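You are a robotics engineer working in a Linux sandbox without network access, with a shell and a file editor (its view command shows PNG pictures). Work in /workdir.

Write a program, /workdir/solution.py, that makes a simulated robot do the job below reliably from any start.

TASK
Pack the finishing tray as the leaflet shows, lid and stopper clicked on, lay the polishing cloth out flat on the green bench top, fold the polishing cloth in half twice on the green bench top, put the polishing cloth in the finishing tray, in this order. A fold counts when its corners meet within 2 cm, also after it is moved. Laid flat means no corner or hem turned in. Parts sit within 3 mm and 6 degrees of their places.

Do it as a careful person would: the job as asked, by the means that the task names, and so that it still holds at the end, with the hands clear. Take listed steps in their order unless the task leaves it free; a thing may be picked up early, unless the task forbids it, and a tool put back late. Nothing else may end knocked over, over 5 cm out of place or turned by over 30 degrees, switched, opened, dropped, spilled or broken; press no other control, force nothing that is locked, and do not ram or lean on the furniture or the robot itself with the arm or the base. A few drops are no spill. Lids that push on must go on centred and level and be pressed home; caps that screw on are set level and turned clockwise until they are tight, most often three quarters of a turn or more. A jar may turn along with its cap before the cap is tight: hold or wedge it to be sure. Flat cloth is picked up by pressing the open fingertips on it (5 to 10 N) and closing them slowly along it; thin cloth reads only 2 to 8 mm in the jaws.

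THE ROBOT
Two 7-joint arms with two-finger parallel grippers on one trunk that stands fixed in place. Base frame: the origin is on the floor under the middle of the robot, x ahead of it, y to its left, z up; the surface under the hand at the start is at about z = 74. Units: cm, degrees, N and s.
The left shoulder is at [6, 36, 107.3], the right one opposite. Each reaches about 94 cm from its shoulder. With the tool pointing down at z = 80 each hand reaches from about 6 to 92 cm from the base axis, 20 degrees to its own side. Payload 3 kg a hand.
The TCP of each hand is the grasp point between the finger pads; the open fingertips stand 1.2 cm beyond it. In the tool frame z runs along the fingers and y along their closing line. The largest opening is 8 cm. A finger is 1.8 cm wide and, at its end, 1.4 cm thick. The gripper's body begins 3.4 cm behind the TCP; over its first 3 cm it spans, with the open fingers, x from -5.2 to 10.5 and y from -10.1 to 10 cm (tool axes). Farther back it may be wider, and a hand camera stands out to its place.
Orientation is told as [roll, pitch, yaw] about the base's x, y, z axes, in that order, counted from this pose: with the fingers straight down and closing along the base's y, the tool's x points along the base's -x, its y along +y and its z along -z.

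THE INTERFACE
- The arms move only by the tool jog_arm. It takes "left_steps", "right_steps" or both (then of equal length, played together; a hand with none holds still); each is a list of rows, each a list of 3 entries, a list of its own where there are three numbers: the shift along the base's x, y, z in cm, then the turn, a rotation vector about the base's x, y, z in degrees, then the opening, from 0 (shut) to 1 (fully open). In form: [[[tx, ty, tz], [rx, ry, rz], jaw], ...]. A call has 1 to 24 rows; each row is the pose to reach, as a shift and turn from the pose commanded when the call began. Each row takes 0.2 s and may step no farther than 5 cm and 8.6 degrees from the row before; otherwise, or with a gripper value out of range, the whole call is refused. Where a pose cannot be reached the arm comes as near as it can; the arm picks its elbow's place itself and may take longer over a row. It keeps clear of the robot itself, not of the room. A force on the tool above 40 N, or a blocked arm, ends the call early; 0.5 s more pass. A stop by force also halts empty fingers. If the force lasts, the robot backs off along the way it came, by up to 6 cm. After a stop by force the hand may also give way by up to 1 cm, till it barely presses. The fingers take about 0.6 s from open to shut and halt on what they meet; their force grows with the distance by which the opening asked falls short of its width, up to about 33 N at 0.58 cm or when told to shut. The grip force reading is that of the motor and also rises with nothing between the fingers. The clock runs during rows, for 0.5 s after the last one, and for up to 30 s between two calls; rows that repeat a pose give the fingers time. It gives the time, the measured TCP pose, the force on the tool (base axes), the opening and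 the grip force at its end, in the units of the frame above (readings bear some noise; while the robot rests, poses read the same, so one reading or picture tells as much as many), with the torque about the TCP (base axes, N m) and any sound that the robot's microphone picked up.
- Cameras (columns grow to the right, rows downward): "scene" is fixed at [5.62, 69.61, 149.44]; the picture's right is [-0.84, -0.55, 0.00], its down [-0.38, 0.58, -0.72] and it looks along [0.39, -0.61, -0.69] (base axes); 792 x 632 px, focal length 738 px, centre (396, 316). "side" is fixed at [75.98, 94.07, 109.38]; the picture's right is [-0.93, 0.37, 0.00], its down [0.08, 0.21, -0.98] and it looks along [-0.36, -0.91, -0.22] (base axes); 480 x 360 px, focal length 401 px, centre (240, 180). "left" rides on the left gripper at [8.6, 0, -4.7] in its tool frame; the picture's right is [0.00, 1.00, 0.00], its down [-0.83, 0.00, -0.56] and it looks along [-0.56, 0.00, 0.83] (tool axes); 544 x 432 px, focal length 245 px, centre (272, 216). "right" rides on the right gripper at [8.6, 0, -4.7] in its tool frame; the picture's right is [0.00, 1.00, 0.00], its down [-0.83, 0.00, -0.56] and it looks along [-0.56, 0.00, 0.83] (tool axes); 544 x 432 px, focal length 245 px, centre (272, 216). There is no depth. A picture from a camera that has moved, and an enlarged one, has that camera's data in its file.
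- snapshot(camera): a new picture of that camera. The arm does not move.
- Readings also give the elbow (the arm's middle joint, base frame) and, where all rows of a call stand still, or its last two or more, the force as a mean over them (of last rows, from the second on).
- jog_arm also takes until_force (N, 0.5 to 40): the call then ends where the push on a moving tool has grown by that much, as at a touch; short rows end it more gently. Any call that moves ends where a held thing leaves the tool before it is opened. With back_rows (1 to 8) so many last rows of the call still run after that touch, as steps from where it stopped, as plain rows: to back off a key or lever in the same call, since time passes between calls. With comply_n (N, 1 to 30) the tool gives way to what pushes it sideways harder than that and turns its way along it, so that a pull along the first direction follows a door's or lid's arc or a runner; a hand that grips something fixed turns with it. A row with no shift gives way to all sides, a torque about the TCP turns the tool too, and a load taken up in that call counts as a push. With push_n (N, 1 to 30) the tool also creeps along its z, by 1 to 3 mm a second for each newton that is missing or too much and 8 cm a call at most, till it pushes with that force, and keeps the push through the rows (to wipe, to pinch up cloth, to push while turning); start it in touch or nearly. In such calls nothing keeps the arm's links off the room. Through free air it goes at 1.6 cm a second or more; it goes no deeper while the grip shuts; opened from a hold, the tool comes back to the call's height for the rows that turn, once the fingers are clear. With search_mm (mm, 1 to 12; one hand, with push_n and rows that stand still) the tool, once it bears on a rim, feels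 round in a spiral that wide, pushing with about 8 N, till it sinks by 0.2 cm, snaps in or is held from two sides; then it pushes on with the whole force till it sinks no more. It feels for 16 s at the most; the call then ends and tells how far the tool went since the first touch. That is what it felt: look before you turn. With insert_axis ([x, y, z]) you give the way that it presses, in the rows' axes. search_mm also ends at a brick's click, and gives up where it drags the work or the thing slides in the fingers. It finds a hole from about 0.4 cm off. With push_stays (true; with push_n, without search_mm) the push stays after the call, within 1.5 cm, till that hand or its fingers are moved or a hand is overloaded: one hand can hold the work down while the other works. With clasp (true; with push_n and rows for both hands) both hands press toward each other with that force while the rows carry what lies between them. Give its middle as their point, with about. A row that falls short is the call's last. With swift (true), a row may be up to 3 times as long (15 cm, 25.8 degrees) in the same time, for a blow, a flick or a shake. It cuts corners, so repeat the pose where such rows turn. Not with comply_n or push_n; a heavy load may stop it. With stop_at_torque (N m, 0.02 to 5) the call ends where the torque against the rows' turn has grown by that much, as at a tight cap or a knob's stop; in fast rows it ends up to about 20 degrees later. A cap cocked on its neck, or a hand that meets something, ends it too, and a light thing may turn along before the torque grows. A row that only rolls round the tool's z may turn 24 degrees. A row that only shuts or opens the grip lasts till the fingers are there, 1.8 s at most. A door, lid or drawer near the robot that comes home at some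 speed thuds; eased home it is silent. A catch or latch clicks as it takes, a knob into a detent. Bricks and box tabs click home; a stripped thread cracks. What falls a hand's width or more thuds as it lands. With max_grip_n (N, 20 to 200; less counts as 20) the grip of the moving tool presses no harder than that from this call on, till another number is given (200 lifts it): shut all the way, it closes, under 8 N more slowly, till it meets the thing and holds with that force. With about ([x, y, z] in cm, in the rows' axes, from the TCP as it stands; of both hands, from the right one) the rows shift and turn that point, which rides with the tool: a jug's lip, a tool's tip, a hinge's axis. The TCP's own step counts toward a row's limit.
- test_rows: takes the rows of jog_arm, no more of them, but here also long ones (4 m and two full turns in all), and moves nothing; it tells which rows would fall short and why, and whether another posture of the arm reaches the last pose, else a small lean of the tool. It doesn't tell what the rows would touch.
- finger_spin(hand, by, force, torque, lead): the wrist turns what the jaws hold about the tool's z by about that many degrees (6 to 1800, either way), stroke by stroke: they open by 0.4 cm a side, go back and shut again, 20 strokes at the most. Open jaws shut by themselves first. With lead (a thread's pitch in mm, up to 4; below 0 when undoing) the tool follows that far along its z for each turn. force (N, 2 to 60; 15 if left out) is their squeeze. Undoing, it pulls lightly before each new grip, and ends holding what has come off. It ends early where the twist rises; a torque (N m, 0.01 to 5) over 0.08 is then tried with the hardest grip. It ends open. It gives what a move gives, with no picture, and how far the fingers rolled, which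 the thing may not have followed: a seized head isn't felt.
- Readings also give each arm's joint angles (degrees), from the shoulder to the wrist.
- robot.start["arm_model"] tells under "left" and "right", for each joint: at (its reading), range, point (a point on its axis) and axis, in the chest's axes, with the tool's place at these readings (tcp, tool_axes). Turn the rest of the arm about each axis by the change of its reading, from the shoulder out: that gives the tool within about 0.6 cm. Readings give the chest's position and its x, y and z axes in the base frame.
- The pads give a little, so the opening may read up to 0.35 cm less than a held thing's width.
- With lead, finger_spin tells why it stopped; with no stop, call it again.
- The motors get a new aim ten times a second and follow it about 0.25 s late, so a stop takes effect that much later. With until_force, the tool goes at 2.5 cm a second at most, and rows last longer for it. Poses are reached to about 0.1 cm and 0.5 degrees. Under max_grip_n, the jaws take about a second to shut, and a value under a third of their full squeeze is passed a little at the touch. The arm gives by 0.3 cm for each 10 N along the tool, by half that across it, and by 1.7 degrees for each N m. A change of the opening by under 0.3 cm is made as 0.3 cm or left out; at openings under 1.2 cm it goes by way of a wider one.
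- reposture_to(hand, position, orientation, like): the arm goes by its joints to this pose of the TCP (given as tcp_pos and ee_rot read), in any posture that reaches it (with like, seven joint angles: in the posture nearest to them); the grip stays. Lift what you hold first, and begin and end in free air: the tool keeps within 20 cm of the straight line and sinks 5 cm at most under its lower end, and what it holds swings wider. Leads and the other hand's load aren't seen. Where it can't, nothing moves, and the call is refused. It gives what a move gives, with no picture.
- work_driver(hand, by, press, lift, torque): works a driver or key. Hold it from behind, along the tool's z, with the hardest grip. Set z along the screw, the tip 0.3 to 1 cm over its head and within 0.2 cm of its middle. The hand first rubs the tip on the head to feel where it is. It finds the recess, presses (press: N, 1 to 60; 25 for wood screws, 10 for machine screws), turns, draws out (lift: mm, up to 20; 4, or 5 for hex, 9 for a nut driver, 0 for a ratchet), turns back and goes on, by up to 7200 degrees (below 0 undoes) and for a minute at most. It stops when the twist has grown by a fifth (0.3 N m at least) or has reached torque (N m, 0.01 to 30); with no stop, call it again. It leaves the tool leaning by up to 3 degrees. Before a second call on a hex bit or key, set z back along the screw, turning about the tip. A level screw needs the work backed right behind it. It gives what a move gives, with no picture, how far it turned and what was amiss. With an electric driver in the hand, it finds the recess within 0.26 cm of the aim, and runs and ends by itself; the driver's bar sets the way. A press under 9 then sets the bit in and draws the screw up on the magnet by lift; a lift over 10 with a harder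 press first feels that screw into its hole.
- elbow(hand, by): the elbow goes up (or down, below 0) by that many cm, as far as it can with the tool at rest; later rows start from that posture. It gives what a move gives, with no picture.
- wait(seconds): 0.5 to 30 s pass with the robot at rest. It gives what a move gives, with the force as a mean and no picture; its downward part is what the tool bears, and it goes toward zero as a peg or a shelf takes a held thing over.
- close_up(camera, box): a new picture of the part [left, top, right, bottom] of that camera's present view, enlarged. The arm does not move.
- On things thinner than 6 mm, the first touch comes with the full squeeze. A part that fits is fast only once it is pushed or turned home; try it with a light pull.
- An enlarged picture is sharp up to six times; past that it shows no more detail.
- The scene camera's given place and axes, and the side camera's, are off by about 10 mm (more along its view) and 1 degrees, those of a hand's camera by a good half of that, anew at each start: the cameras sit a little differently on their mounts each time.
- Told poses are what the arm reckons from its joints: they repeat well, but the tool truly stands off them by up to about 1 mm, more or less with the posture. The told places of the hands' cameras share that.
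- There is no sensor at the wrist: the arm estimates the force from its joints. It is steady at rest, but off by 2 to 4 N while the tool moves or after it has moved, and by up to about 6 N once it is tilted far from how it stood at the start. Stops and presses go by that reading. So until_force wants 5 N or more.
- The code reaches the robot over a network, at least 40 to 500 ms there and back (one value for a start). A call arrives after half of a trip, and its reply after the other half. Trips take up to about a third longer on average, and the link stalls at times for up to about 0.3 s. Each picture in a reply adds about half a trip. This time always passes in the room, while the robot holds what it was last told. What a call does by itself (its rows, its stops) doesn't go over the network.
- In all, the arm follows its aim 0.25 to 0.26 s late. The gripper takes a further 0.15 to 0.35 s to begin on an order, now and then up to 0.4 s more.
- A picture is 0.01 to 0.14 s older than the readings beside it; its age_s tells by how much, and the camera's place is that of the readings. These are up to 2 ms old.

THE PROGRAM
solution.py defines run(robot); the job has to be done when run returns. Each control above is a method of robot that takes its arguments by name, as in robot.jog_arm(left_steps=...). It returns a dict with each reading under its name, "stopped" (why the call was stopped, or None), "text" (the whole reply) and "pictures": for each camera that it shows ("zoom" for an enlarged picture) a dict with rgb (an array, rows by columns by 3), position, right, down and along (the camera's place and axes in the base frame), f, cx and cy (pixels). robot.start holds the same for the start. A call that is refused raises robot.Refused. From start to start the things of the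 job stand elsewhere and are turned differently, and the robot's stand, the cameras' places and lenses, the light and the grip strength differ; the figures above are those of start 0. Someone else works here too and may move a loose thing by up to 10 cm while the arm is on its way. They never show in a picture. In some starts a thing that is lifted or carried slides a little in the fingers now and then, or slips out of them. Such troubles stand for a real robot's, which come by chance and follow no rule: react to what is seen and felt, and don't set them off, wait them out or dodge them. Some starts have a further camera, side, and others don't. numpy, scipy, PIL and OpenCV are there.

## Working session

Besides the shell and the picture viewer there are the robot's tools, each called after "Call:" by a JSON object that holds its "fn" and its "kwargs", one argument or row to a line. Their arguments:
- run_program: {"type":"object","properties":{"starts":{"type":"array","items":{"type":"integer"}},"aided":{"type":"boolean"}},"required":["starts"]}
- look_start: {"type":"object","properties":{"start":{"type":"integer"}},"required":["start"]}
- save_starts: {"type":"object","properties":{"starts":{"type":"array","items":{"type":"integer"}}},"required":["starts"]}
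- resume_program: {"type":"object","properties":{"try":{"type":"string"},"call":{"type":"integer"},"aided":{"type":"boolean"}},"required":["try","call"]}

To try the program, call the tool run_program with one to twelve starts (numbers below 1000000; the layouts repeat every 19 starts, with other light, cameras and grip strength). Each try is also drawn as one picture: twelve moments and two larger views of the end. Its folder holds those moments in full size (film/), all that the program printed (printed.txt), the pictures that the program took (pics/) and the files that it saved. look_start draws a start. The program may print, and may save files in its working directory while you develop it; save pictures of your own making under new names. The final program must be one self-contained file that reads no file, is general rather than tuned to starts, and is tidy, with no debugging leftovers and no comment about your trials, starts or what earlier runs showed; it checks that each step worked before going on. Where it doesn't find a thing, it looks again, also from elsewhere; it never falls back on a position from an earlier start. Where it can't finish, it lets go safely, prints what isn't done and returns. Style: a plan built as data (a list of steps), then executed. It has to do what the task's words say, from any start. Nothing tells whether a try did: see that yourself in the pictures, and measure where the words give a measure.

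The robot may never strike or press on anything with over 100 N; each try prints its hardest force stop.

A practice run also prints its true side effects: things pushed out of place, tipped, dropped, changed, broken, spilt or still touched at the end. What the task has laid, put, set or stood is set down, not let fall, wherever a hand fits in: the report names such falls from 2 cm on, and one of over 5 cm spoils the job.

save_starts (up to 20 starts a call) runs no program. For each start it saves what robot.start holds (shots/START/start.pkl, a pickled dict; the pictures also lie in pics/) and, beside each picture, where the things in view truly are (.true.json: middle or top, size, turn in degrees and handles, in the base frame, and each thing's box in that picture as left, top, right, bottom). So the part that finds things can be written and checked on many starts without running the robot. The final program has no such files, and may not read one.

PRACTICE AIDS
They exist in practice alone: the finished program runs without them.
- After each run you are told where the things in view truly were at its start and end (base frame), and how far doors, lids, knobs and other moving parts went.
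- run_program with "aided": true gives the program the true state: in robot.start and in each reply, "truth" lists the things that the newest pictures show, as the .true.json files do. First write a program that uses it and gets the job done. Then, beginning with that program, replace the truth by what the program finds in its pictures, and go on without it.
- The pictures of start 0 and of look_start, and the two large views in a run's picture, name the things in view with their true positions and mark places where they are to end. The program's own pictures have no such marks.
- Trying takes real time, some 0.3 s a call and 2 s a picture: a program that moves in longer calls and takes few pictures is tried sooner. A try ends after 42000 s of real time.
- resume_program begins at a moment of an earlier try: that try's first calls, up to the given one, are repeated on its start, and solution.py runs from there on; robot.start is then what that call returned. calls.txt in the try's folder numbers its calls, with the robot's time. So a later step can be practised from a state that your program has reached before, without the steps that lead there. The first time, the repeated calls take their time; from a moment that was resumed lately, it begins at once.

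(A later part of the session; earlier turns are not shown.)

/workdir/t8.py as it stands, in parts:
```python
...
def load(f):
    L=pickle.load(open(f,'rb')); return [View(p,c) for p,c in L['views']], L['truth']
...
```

```bash
cd /workdir && cat src/e_bench.py; cat sheet.py; nproc; free -g
```

```text
# ---------------------------------------------------------------- the workplace

LEAFLET_RISE = np.array([13.4, 0.0, 26.5])
HEAP_HEIGHT = 7.5


def clearance(points, position, axes, opening):
    """The gap between the hand, with its fingers this far apart, and the points."""
    local = (points - position) @ axes
    local[:, 1] = np.abs(local[:, 1])
    half = opening / 2
    boxes = (((-1.0, half, -1.0), (1.0, half + 1.5, TIP)), ((-1.1, half, -3.4), (1.1, half + 2.7, -1.0)),
             ((-3.6, 0, -11.0), (3.6, 10.3, -3.4)), ((-5.4, 0, -10.0), (10.8, 3.0, -3.4)),
             ((-6.5, 0, -28.0), (6.5, 6.5, -9.0)))
    return min(np.linalg.norm(np.maximum(0, np.maximum(low - local, local - high)), axis=1).min()
               for low, high in map(np.array, boxes))


def hand_points(position, axes):
    """Points on the hand and wrist, for the other hand to keep clear of."""
    body = [[x, y, z] for x in (-3.6, 3.6) for y in np.linspace(-10.3, 10.3, 7) for z in (-3.4, -7, -11)]
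    camera = [[x, y, z] for x in (-5.4, 7, 10.8) for y in (-3, 3) for z in (-3.4, -10)]
    wrist = [ring(6.5, z)[::6] for z in (-12, -20, -28)]
    return position + np.vstack([body, camera, *wrist]) @ axes.T


def arm_line(hand, position, axes):
    """Points along the middle of the wrist and the forearm, with the elbow up."""
    wrist = position - 20.7 * axes[:, 2]
    back = SHOULDER[hand] - wrist
    joint = wrist + 8.8 * unit(back - (back @ axes[:, 2]) * axes[:, 2])
    elbow = (joint + SHOULDER[hand]) / 2 + UP * np.sqrt(max(36 ** 2 - stretch(hand, position, axes) ** 2 / 4, 0))
    bends = (position - 10 * axes[:, 2], wrist - 5 * axes[:, 2], joint, elbow)
    return np.vstack([np.linspace(a, b, 10) for a, b in zip(bends, bends[1:])])


def arms_apart(left, right):
    """Whether the two hands can take these poses at once."""
    gaps = np.linalg.norm(arm_line("left", *left)[:, None] - arm_line("right", *right), axis=-1)
    return gaps.min() > 14.5 and clearance(hand_points(*left), *right, FULL_OPEN / 2) > 1.8


def body_points(part, place):
    """Points on the part's surface, to keep clear of."""
    if part.round:
        layers = [ring(1.2 if part is BOTTLE and z > 6.5 else part.radius, z)[::2]
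                  for z in np.arange(part.height, 0, -0.7)]
    else:
        layers = [[[x, y, z] for x in np.linspace(-2, 2, 5) for y in np.linspace(-2.8, 2.8, 7)]
                  for z in np.arange(part.height, 0, -0.9)]
    return place.foot + np.concatenate(layers) @ place.axes.T


def eye_pose(point, yaw, pitch):
    """The tool pose that puts the hand's camera at this point."""
    axes = tool(yaw, pitch)
    return np.asarray(point, float) - axes @ CAMERA_IN_TOOL, axes


class Workplace:
    """What is known of the bench and the things on it, and moves that keep clear of them."""

    def __init__(self, rig):
        self.rig = rig
        self.grid = Grid((10, -80), (105, 68), 0.25)
        self.bench = self.leaflet = self.tray = None
        self.places = {}
        self.heap = np.zeros((0, 3))

    def backdrop(self):
        """Points on the leaflet and on the wall behind the bench."""
        foot = np.linspace(at(self.leaflet[0], BENCH_Z), at(self.leaflet[1], BENCH_Z), 30)
        leaflet = foot + np.linspace(0, 1, 22)[:, None, None] * LEAFLET_RISE
        wall = [[self.bench[1][0], y, z] for y in np.arange(-60, 70, 4.0) for z in np.arange(75, 135, 4.0)]
        return np.vstack([leaflet.reshape(-1, 3), wall])

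    def clutter(self, but=None, give=0.0):
        """Points on the tray's rim, the heaped cloth (pressed down by as much as it may give) and the parts."""
        rim = np.array([[x, y, TRAY_HEIGHT] for x in np.linspace(-15, 15, 31) for y in np.linspace(-11.5, 11.5, 24)
                        if x > 6.9 or x < -14 or abs(y) > 10.6])
        parts = [body_points(part, place) for part, place in self.places.items() if part is not but]
        return np.vstack([self.tray.foot + rim @ self.tray.axes.T, self.heap - UP * give, *parts])

    def obstacles(self, but=None, give=0.0):
        return np.vstack([self.backdrop(), self.clutter(but, give)])

    def tray_local(self, xy):
        return (np.asarray(xy, float)[..., :2] - self.tray.foot[:2]) @ self.tray.axes[:2, :2]

    def in_bay(self, xy, margin=0.0):
        return np.all(np.abs(self.tray_local(xy) - CLOTH_BAY) < BAY_SIDE / 2 - margin, -1)

    def on_tray(self, xy, margin=0.0):
        return np.all(np.abs(self.tray_local(xy)) < np.array(TRAY_SIZE) / 2 + margin, -1)

    def ground(self, xy):
        """The points of the bench, the tray's bay or its pocketed shelf on which things would rest here."""
        xy = np.asarray(xy, float)[..., :2]
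        shelf = self.tray_local(xy)[..., 0] > CLOTH_BAY[0] + BAY_SIDE / 2
        z = BENCH_Z + self.on_tray(xy) * np.where(shelf, TRAY_HEIGHT, BAY_FLOOR)
        return np.concatenate([xy, z[..., None]], -1)

    def open_bench(self, xy, margin=0.0):
        """Whether these points are on the green top, off the tray and not under the leaflet."""
        xy = np.asarray(xy, float)[..., :2]
        inside = np.all((xy > self.bench[0] + margin) & (xy < self.bench[1] - margin), -1)
        face = np.interp(xy[..., 1], self.leaflet[:, 1], self.leaflet[:, 0])
        behind = ((xy[..., 0] > face - margin) & (xy[..., 1] > self.leaflet[0, 1] - margin)
                  & (xy[..., 1] < self.leaflet[1, 1] + margin))
        return inside & ~self.on_tray(xy, margin) & ~behind

    def travel(self, hand, position, axes, jaw=None, height=None):
        """Go up, across and down, at a height that clears the leaflet."""
        rig = self.rig
        start, first = rig.pos(hand), rig.axes(hand)
        height = max(start[2], position[2]) if height is None else height
        backdrop = self.backdrop()
        poses = [(start + share * (position - start), between(hand, first, axes, share))
                 for share in np.linspace(0.1, 0.9, 9)]
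        while height < 112 and min(clearance(backdrop, at(p, height), a, FULL_OPEN) for p, a in poses) < 1.0:
            height += 2.0
        path = [(at(start, height), None, None)] if abs(height - start[2]) > 0.3 else []
        path += [(at(poses[4][0], height), poses[4][1], jaw), (at(position, height), axes, jaw)]
        if abs(height - position[2]) > 0.01:
            path.append((position, axes, jaw))
        rig.follow({hand: path})
        if np.linalg.norm(rig.pos(hand) - position) > 1.5:
            self.recover(hand, position, axes)

    def recover(self, hand, position, axes):
        """Reach a pose in free air by way of the joints after the straight way fell short."""
        rig = self.rig
        rig.move(hand, at(rig.pos(hand), max(rig.pos(hand)[2], 100.0)))
        above = at(position, max(position[2], 100.0))
        orientation = Rotation.from_matrix(axes @ TOOL_DOWN).as_euler("xyz", degrees=True)
        try:
            rig.call("reposture_to", hand=hand, position=above.tolist(), orientation=orientation.tolist())
        except rig.robot.Refused as refusal:
            raise Trouble(f"the {hand} hand cannot reach {np.round(position)}") from refusal
        rig.move(hand, position, axes)
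        if np.linalg.norm(rig.pos(hand) - position) > 1.5:
            raise Trouble(f"the {hand} hand cannot reach {np.round(position)}")

    def park(self, hand):
        """Put the hand up and out of the other one's way."""
        rest = np.array([38.0, 58.0 * SIDE[hand], 116.0])
        if np.linalg.norm(self.rig.pos(hand) - rest) > 2:
            self.travel(hand, rest, tool(), height=max(self.rig.pos(hand)[2], 102.0))

    def lift_hands(self, z=102.0):
        rig = self.rig
        if min(rig.pos(h)[2] for h in HANDS) < z - 1:
            rig.follow({h: [(at(rig.pos(h), max(rig.pos(h)[2], z)), None, None)] for h in HANDS})

    def views_from(self, poses):
        """Bring both open hands to these poses, high over the bench, and take their pictures."""
        rig = self.rig
        self.lift_hands()
        crowded = 20 - (rig.pos("left") - rig.pos("right"))[1]
        if crowded > 1:
            rig.follow({h: [(rig.pos(h) + LEFTWARD * SIDE[h] * crowded / 2, None, None)] for h in HANDS})
        rig.follow({h: [((rig.pos(h) + position) / 2, between(h, rig.axes(h), axes, 0.5), 1.0), (position, axes, 1.0)]
                    for h, (position, axes) in poses.items()})
        for h, (position, axes) in poses.items():
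            if np.linalg.norm(rig.pos(h) - position) > 6 or angle_between(rig.axes(h), axes) > 15:
                self.recover(h, position, axes)
        return [rig.look(h) for h in HANDS]

    def overview(self, apart=27.0, z=112.0):
        """Pictures of the whole bench from both hands."""
        return [view for x, pitch in ((52.0, -5.0), (46.0, 28.0)) for view in
                self.views_from({h: (np.array([x, apart * SIDE[h], z]), tool(0, pitch)) for h in HANDS})]

    def map_fixtures(self, views):
        bench = find_bench(views, self.grid)
        leaflet, tray = find_leaflet(views, self.grid, bench), find_tray(views, self.grid)
        if leaflet is None or tray is None:
            raise Trouble("the tray or the leaflet is not in sight")
        self.bench, self.leaflet, self.tray = bench, leaflet, tray

    def view_tray(self):
        """Measure the tray from straight above with the right hand; the picture."""
        for _ in range(2):
            self.park("left")
            was = self.tray.foot
            self.travel("right", *eye_pose(was + UP * 36, 0, 21), jaw=1.0)
            view = self.rig.look("right")
            found = (refine(view, TRAY_OUTLINES, self.tray, 1.5, 2.0), find_tray([view], self.grid))
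            self.tray = max(filter(None, found), key=lambda place: place.score)
            log("view_tray", self.tray.foot, "%.1f %.2f" % (self.tray.yaw, self.tray.score))
            if self.tray.score > 0.25 and np.linalg.norm(self.tray.foot - was) < 4:
                return view
            self.map_fixtures(self.overview())
        raise Trouble("the tray cannot be measured")

    def map_things(self, views, parts, ruled_out=()):
        """Note where these parts and the cloth lie, on the open bench or on the tray."""
        ground = self.ground(self.grid.points(BENCH_Z))
        allowed = self.open_bench(ground, 0.5)
        yellow = (vote(views, self.grid, "yellow", BENCH_Z + 2) > 0.4) & allowed
        cloth = largest(ndimage.binary_opening(yellow, np.ones((5, 5))))
        cells = self.grid.world(np.argwhere(cloth[::4, ::4]) * 4, BENCH_Z)
        depth = ndimage.distance_transform_edt(cloth)[::4, ::4][cloth[::4, ::4]] * self.grid.cell
        tops = np.minimum(3.5 + 1.5 * depth, HEAP_HEIGHT)
        self.heap = np.vstack([cells + np.outer(tops * share, UP) for share in (0.3, 0.65, 1.0)])
        allowed &= ~ndimage.binary_erosion(cloth, iterations=8)
        self.places = {part: place for part, place in self.places.items() if part not in parts}
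        for part in sorted(parts, key=lambda part: part is TIN):
            cells = allowed | (self.on_tray(ground, -0.8) & (part is not BLOCK))
            taken = [(place.foot, other.radius + 1.0) for other, place in self.places.items()]
            for xy, radius in taken + [(xy, 2.5) for missed, xy in ruled_out if missed is part]:
                cells = cells & (np.linalg.norm(ground[..., :2] - xy[:2], axis=-1) > radius)
            place = spot(part, views, self.grid, ground, cells)
            if place is not None:
                self.places[part] = place

    def calibrate(self):
        """Find each hand camera's true seat from views of the bench's speckle."""
        rig = self.rig
        x = float(np.clip(self.leaflet[:, 0].min() - 20, 40, 50))
        low = self.tray.foot[1] + 16
        centres = {"left": np.array([x, low + 44]), "right": np.array([x, low])}
        views = {h: [] for h in HANDS}
        for shift, z, yaw, pitch in (((2, 0), 104, 0, 25), ((2, -8), 87, 0, 0), ((2, 8), 87, 0, 0),
                                     ((0, 6), 89, -75, 10), ((2, 0), 88, 0, 30), ((0, -6), 89, 75, 10)):
            rig.follow({h: [(at(centres[h] + shift, z), tool(yaw, pitch), 1.0)] for h in HANDS})
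            for h in HANDS:
                views[h].append(rig.look(h))
        rig.follow({h: [(at(centres[h], 100), tool(), 1.0)] for h in HANDS})
        for h in HANDS:
            correction, misfit, _ = fit_mount(views[h], centres[h])
            if misfit > 0.1 or np.abs(correction).max() > 3.0:
                raise Trouble(f"the {h} camera's views of the bench do not agree")
            rig.correction[h] = correction

    def survey(self):
        rig = self.rig
        rig.gain = {}
        views = self.overview()
        rig.gain = {h: white_balance(views[k::2]) for k, h in enumerate(HANDS)}
        for view, hand in zip(views, HANDS * 2):
            view.rgb = np.clip(view.rgb * rig.gain[hand], 0, 255).astype(np.uint8)
        self.map_fixtures(views)
        self.calibrate()
        views = self.overview()
        self.map_fixtures(views)
        self.map_things(views, PARTS)
from dev import *
n=int(sys.argv[1]); w=int(sys.argv[2])
fs=[f for a in sys.argv[3:] for f in sorted(glob.glob(a if '.png' in a else f'runs/{a}/shot_*.png'))]
ims=[cv2.imread(f)[:,:,::-1] for f in fs]
save('a',tile([cv2.resize(i,(w,int(w*i.shape[0]/i.shape[1])),interpolation=cv2.INTER_AREA) for i in ims],n))
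2
               total        used        free      shared  buff/cache   available
Mem:               3           0           3           0           0           3
Swap:              0           0           0
```

```bash
cd /workdir && for r in 087 088 089 090 091; do d=$(ls -d runs/${r}_*); echo "== $d"; grep -E "CLOTH|^variant|^pinch" $d/log.txt | cut -c1-210; done; python3 -c "
import pickle
for s in (0,3,7,14):
    S=pickle.load(open('runs/075_start%d/site.pkl'%s,'rb')); print(s,S['bench'],S['leaflet'].round(1).tolist(),S['tray'])
"; cat runs/090_*/log.txt | cut -c1-200 | sed -n 15,45p
```

```text
== runs/087_start3
CLOTH #7 look1  A1.00 slack 0.8 ext [33.4 33.7] 37.5,-21.1,0.1 70.1,-16.9,0.1 66.5,16.1,0.1 33.4,12.2,0.1 | pairs 32.9 33.2 top 0.6 open 1.00
variant {'side': 'near', 'way': -1, 'lean': 0, 'high': 0.5, 'drop': 4.0, 'over': 1.5}
pinch left stretch 36 tare -0.6 z 0.04 w 0.20 right stretch 33 tare -0.1 z 0.02 w 0.20
CLOTH #16 hang gap 31.3 49.9,-16.9,40.4 50.6,-16.2,13.4 49.8,16.1,12.9 49.9,16.9,40.3 | pairs 27.0 27.4 top 43.3 open 0.06
CLOTH #35 look2  A0.85 slack 3.1 ext [32.1 33.2] 38.5,-15.9,0.1 66.9,-16.5,0.1 67.9,16.2,0.1 35.7,15.4,0.1 | pairs 28.4 31.4 top 3.2 open 0.85
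== runs/088_start3
CLOTH #7 look1  A1.00 slack 0.8 ext [33.4 33.7] 37.5,-21.1,0.1 70.1,-16.9,0.1 66.5,16.1,0.1 33.4,12.2,0.1 | pairs 32.9 33.2 top 0.6 open 1.00
variant {'side': 'near', 'way': -1, 'lean': 0, 'high': 0.5, 'drop': 3.5, 'over': 1.2, 'pull': 3.5}
pinch left stretch 36 tare -0.5 z 0.05 w 0.20 right stretch 33 tare -0.2 z 0.03 w 0.20
CLOTH #16 hang gap 31.1 49.9,-16.9,40.4 50.6,-16.2,13.3 49.9,16.1,12.9 49.8,16.9,40.3 | pairs 27.1 27.4 top 43.2 open 0.06
CLOTH #37 look2  A0.89 slack 3.1 ext [33.1 33.3] 35.6,-15.7,0.1 64.0,-18.5,0.1 67.7,14.4,0.1 34.5,16.2,0.1 | pairs 28.5 31.9 top 3.2 open 0.89
CLOTH #50 look3  A0.97 slack 2.1 ext [33.3 33.7] 30.6,-14.4,-2.3 62.0,-18.9,0.1 67.0,13.6,0.1 34.1,18.5,0.1 | pairs 31.8 32.9 top 0.8 open 0.99
== runs/089_start3
CLOTH #7 look1  A1.00 slack 0.8 ext [33.4 33.7] 37.5,-21.1,0.1 70.1,-16.9,0.1 66.5,16.1,0.1 33.4,12.2,0.1 | pairs 32.9 33.2 top 0.6 open 1.00
variant {'side': 'near', 'way': -1, 'lean': 30, 'high': 0.5, 'drop': 2.5, 'over': 0.5}
pinch left stretch 36 tare -0.1 z 0.06 w 0.22 right stretch 33 tare 0.1 z 0.05 w 0.20
CLOTH #16 hang gap 31.3 50.0,-16.9,40.5 50.8,-16.2,13.4 49.8,16.1,12.8 50.1,16.9,40.0 | pairs 27.1 27.2 top 43.2 open 0.06
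CLOTH #35 look2  A0.88 slack 2.2 ext [33.1 33.2] 36.3,-15.5,0.1 66.9,-16.4,0.1 67.4,16.5,0.1 34.2,15.4,0.1 | pairs 30.6 31.0 top 3.3 open 0.90
CLOTH #48 look3  A0.94 slack 1.3 ext [33.  33.4] 31.5,-14.7,0.0 63.1,-18.1,0.1 67.1,14.7,0.1 33.6,16.7,0.1 | pairs 31.5 31.8 top 1.6 open 0.94
== runs/090_start3
CLOTH #7 look1  A1.00 slack 0.8 ext [33.5 33.7] 37.5,-21.1,0.1 70.1,-16.9,0.1 66.5,16.1,0.1 33.4,12.2,0.1 | pairs 32.9 33.2 top 0.6 open 1.00
variant {'side': 'near', 'way': -1, 'lean': 15, 'high': 0.5, 'drop': 2.5, 'over': 0.7, 'pull': 3.0, 'overlap': 1.4}
pinch left stretch 33 tare -0.6 z 0.09 w 0.16 right stretch 34 tare -0.4 z 0.07 w 0.14
CLOTH #16 hang gap 31.6 49.0,-15.7,38.4 53.3,-17.2,15.6 49.6,14.8,13.0 49.7,16.8,40.4 | pairs 23.3 27.5 top 43.0 open 0.08
CLOTH #38 look2  A0.93 slack 1.9 ext [32.3 33.5] 32.8,-16.5,0.1 65.0,-17.1,0.1 61.3,15.7,0.1 32.3,14.2,0.0 | pairs 29.0 30.7 top 1.8 open 0.94
CLOTH #51 look3  A0.95 slack 2.4 ext [33.  33.8] 31.3,-20.3,-0.1 64.2,-17.6,0.1 62.6,15.4,0.1 31.0,12.6,-2.9 | pairs 31.9 33.0 top 0.9 open 0.98
== runs/091_start3
CLOTH #7 look1  A1.00 slack 0.8 ext [33.5 33.7] 37.5,-21.1,0.1 70.1,-16.9,0.1 66.5,16.1,0.1 33.4,12.2,0.1 | pairs 32.9 33.2 top 0.6 open 1.00
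variant {'side': 'left', 'way': 1, 'lean': 15, 'high': 0.5, 'drop': 2.5, 'over': 0.7, 'pull': 3.0, 'overlap': 0.6}
CLOTH #19 look2  A1.00 slack 0.6 ext [33.4 33.6] 37.5,-21.1,0.1 70.1,-16.9,0.1 66.5,16.1,0.1 33.4,12.2,0.1 | pairs 32.9 33.2 top 0.6 open 1.00
0 (array([ 27.25, -48.25]), array([90.25, 39.75])) [[64.4, -38.0], [64.7, 4.2]] (array([ 46.99680434, -42.92588837,  74.        ]), np.float64(-0.15950513528860571))
3 (array([ 32.5, -41. ]), array([94.5 , 44.75])) [[69.2, -33.5], [70.4, 8.5]] (array([ 52.04845128, -38.12761931,  74.        ]), np.float64(0.10799107190342264))
7 (array([ 17., -60.]), array([79.5 , 39.75])) [[55.5, -39.2], [57.6, 3.2]] (array([ 37.32627471, -42.8368119 ,  74.        ]), np.float64(-1.0818564113859392))
14 (array([ 37.5, -60. ]), array([99.25, 39.75])) [[77.0, -48.2], [78.5, -5.8]] (array([ 56.93877146, -43.06565048,  74.        ]), np.float64(-0.0725525937117094))
CLOTH #16 hang gap 31.6 49.0,-15.7,38.4 53.3,-17.2,15.6 49.6,14.8,13.0 49.7,16.8,40.4 | pairs 23.3 27.5 top 43.0 open 0.08
#17  t=776 (9s) l [69.28, 15.86, 117.05] [0, 0, -90] w0.16 F[0.5, -3.6, 0.8] e2 r [69.22, -15.85, 116.99] [0, 0, 90] w0.14 F[-0.4, 0.7, 0.8] e0  
#18 wait t=778 (6s) l [69.33, 15.89, 116.97] [0, 0, -90] w0.16 F[0.1, -3.4, 0.6] e2 r [69.27, -15.86, 116.96] [0, 0, 90] w0.14 F[-0.1, 0.7, 0.9] e0  
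#19  t=782 (13s) l [58.24, 15.73, 95.95] [0, 0, -90] w0.16 F[0.8, -0.7, 0.6] e2 r [58.23, -15.88, 95.95] [0, 0, 90] w0.14 F[-0.2, 0.5, -0.3] e0  
#20  t=785 (14s) l [42.59, 15.73, 78.12] [-15, 0, -90] w0.15 F[0.6, -3.5, 0.2] e4 r [42.61, -15.86, 78.09] [15, 0, 90] w0.14 F[-1.1, 0.3, -0.9] e1  
#23  t=788 (7s) l [43.25, 15.85, 76.04] [-15, 0, -90] w0.14 F[2.0, -3.4, 2.5] e4 r [43.22, -15.79, 76.07] [15, 0, 90] w0.14 F[-0.8, 0.2, 0.5] e1  
#26  t=791 (7s) l [42.87, 15.86, 75.45] [4, 0, -90] w0.14 F[0.6, 0.5, 1.6] e1 r [42.83, -15.78, 75.49] [-4, 0, 90] w0.14 F[-0.8, 1.1, 1.9] e-1  
#27  t=801 (31s) l [42.95, 15.86, 75.6] [4, 0, -90] w5.41 F[-0.5, -1.7, 5.6] e1 r [42.84, -15.81, 75.65] [-4, 0, 90] w5.37 F[-0.6, 0.4, 4.5] e-1  
#28  t=804 (10s) l [39.92, 15.8, 75.66] [4, 0, -90] w7.17 F[1.3, 0.2, 7.2] e1 r [39.89, -15.8, 75.69] [-4, 0, 91] w7.13 F[1.0, -0.3, 5.1] e-1  
#31  t=807 (4s) l [39.88, 15.86, 83.54] [4, 0, -90] w7.19 F[0.5, -0.1, -1.6] e1 r [39.78, -15.84, 83.55] [-4, 0, 91] w7.15 F[-0.2, -1.3, -0.2] e-0  
#32  t=809 (1s) l [39.82, 15.88, 101.97] [4, 0, -90] w7.19 F[0.6, -0.1, -1.8] e-1 r [39.9, -15.8, 101.97] [-4, 0, 91] w7.15 F[-1.0, 0.0, -0.6] e3  
#33  t=813 (2s) l [57.26, 17.99, 111.54] [0, 21, 0] w7.89 F[0.3, -2.1, 1.0] e0 r [57.15, -17.98, 111.52] [0, 21, 0] w7.88 F[-0.3, -0.7, 0.0] e-1  
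#36  t=816 (1s) l [41.68, 17.98, 112.54] [0, -2, 0] w7.89 F[-0.9, -1.2, -0.1] e-3 r [41.77, -18.02, 112.57] [0, -2, 0] w7.88 F[-1.5, -0.6, -0.3] e2  
CLOTH #38 look2  A0.93 slack 1.9 ext [32.3 33.5] 32.8,-16.5,0.1 65.0,-17.1,0.1 61.3,15.7,0.1 32.3,14.2,0.0 | pairs 29.0 30.7 top 1.8 open 0.94
poses [('left', array([34.4, 12.6, 75.5]), 4, array([-0.26, -0.02, -0.97])), ('right', array([ 34.8, -14.8,  75.5]), 4, array([-0.26, -0.02, -0.97]))]
#39  t=820 (2s) l [34.19, 12.6, 85.08] [0, 15, 4] w0.00 F[0.9, -0.9, 2.6] e-0 r [34.76, -14.78, 85.08] [0, 15, 3] w0.00 F[-1.3, -0.9, 0.3] e-0  
#40  t=823 (2s) l [34.55, 12.65, 76.96] [0, 15, 4] w0.00 F[1.0, -1.7, 1.9] e2 r [34.76, -14.76, 76.95] [0, 15, 4] w0.00 F[-0.9, 0.0, -0.2] e-2  
#41  t=825 (3s) l [34.36, 12.62, 75.56] [0, 15, 4] w0.00 F[0.8, -2.2, 2.4] e2  
#42  t=827 (5s) r [34.79, -14.75, 75.57] [0, 15, 4] w0.00 F[-0.7, -0.3, 0.6] e-2  
#43  t=831 (11s) l [30.84, 13.06, 75.56] [0, 15, 4] w0.00 F[1.5, 0.0, 1.5] e2 r [32.69, -17.9, 75.54] [0, 15, 4] w0.00 F[0.3, 0.7, 4.6] e-2  
#44  t=833 (3s) l [30.81, 13.08, 81.57] [0, 15, 4] w0.00 F[0.6, -1.0, 0.9] e0 r [32.7, -17.96, 81.42] [0, 15, 4] w0.00 F[-0.6, 0.0, -1.0] e-1  
#45  t=835 (1s) l [30.75, 13.1, 101.98] [0, 15, 4] w0.00 F[2.0, -2.3, 0.3] e-4 r [32.63, -17.99, 102.03] [0, 15, 4] w0.00 F[-0.4, -0.6, 0.5] e2  
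#46  t=837 (1s) l [55.49, 17.23, 111.63] [0, 21, 0] w7.96 F[-0.1, -2.9, 2.1] e0 r [55.51, -18.7, 111.58] [0, 21, 0] w8.00 F[-1.9, -0.3, 0.0] e-1  
#49  t=840 (1s) l [39.96, 17.23, 112.5] [0, -2, 0] w7.96 F[-0.5, -0.2, -0.6] e-4 r [40.07, -18.73, 112.52] [0, -2, 0] w8.00 F[-0.9, -0.9, 0.6] e2  
CLOTH #51 look3  A0.95 slack 2.4 ext [33.  33.8] 31.3,-20.3,-0.1 64.2,-17.6,0.1 62.6,15.4,0.1 31.0,12.6,-2.9 | pairs 31.9 33.0 top 0.9 open 0.98
```

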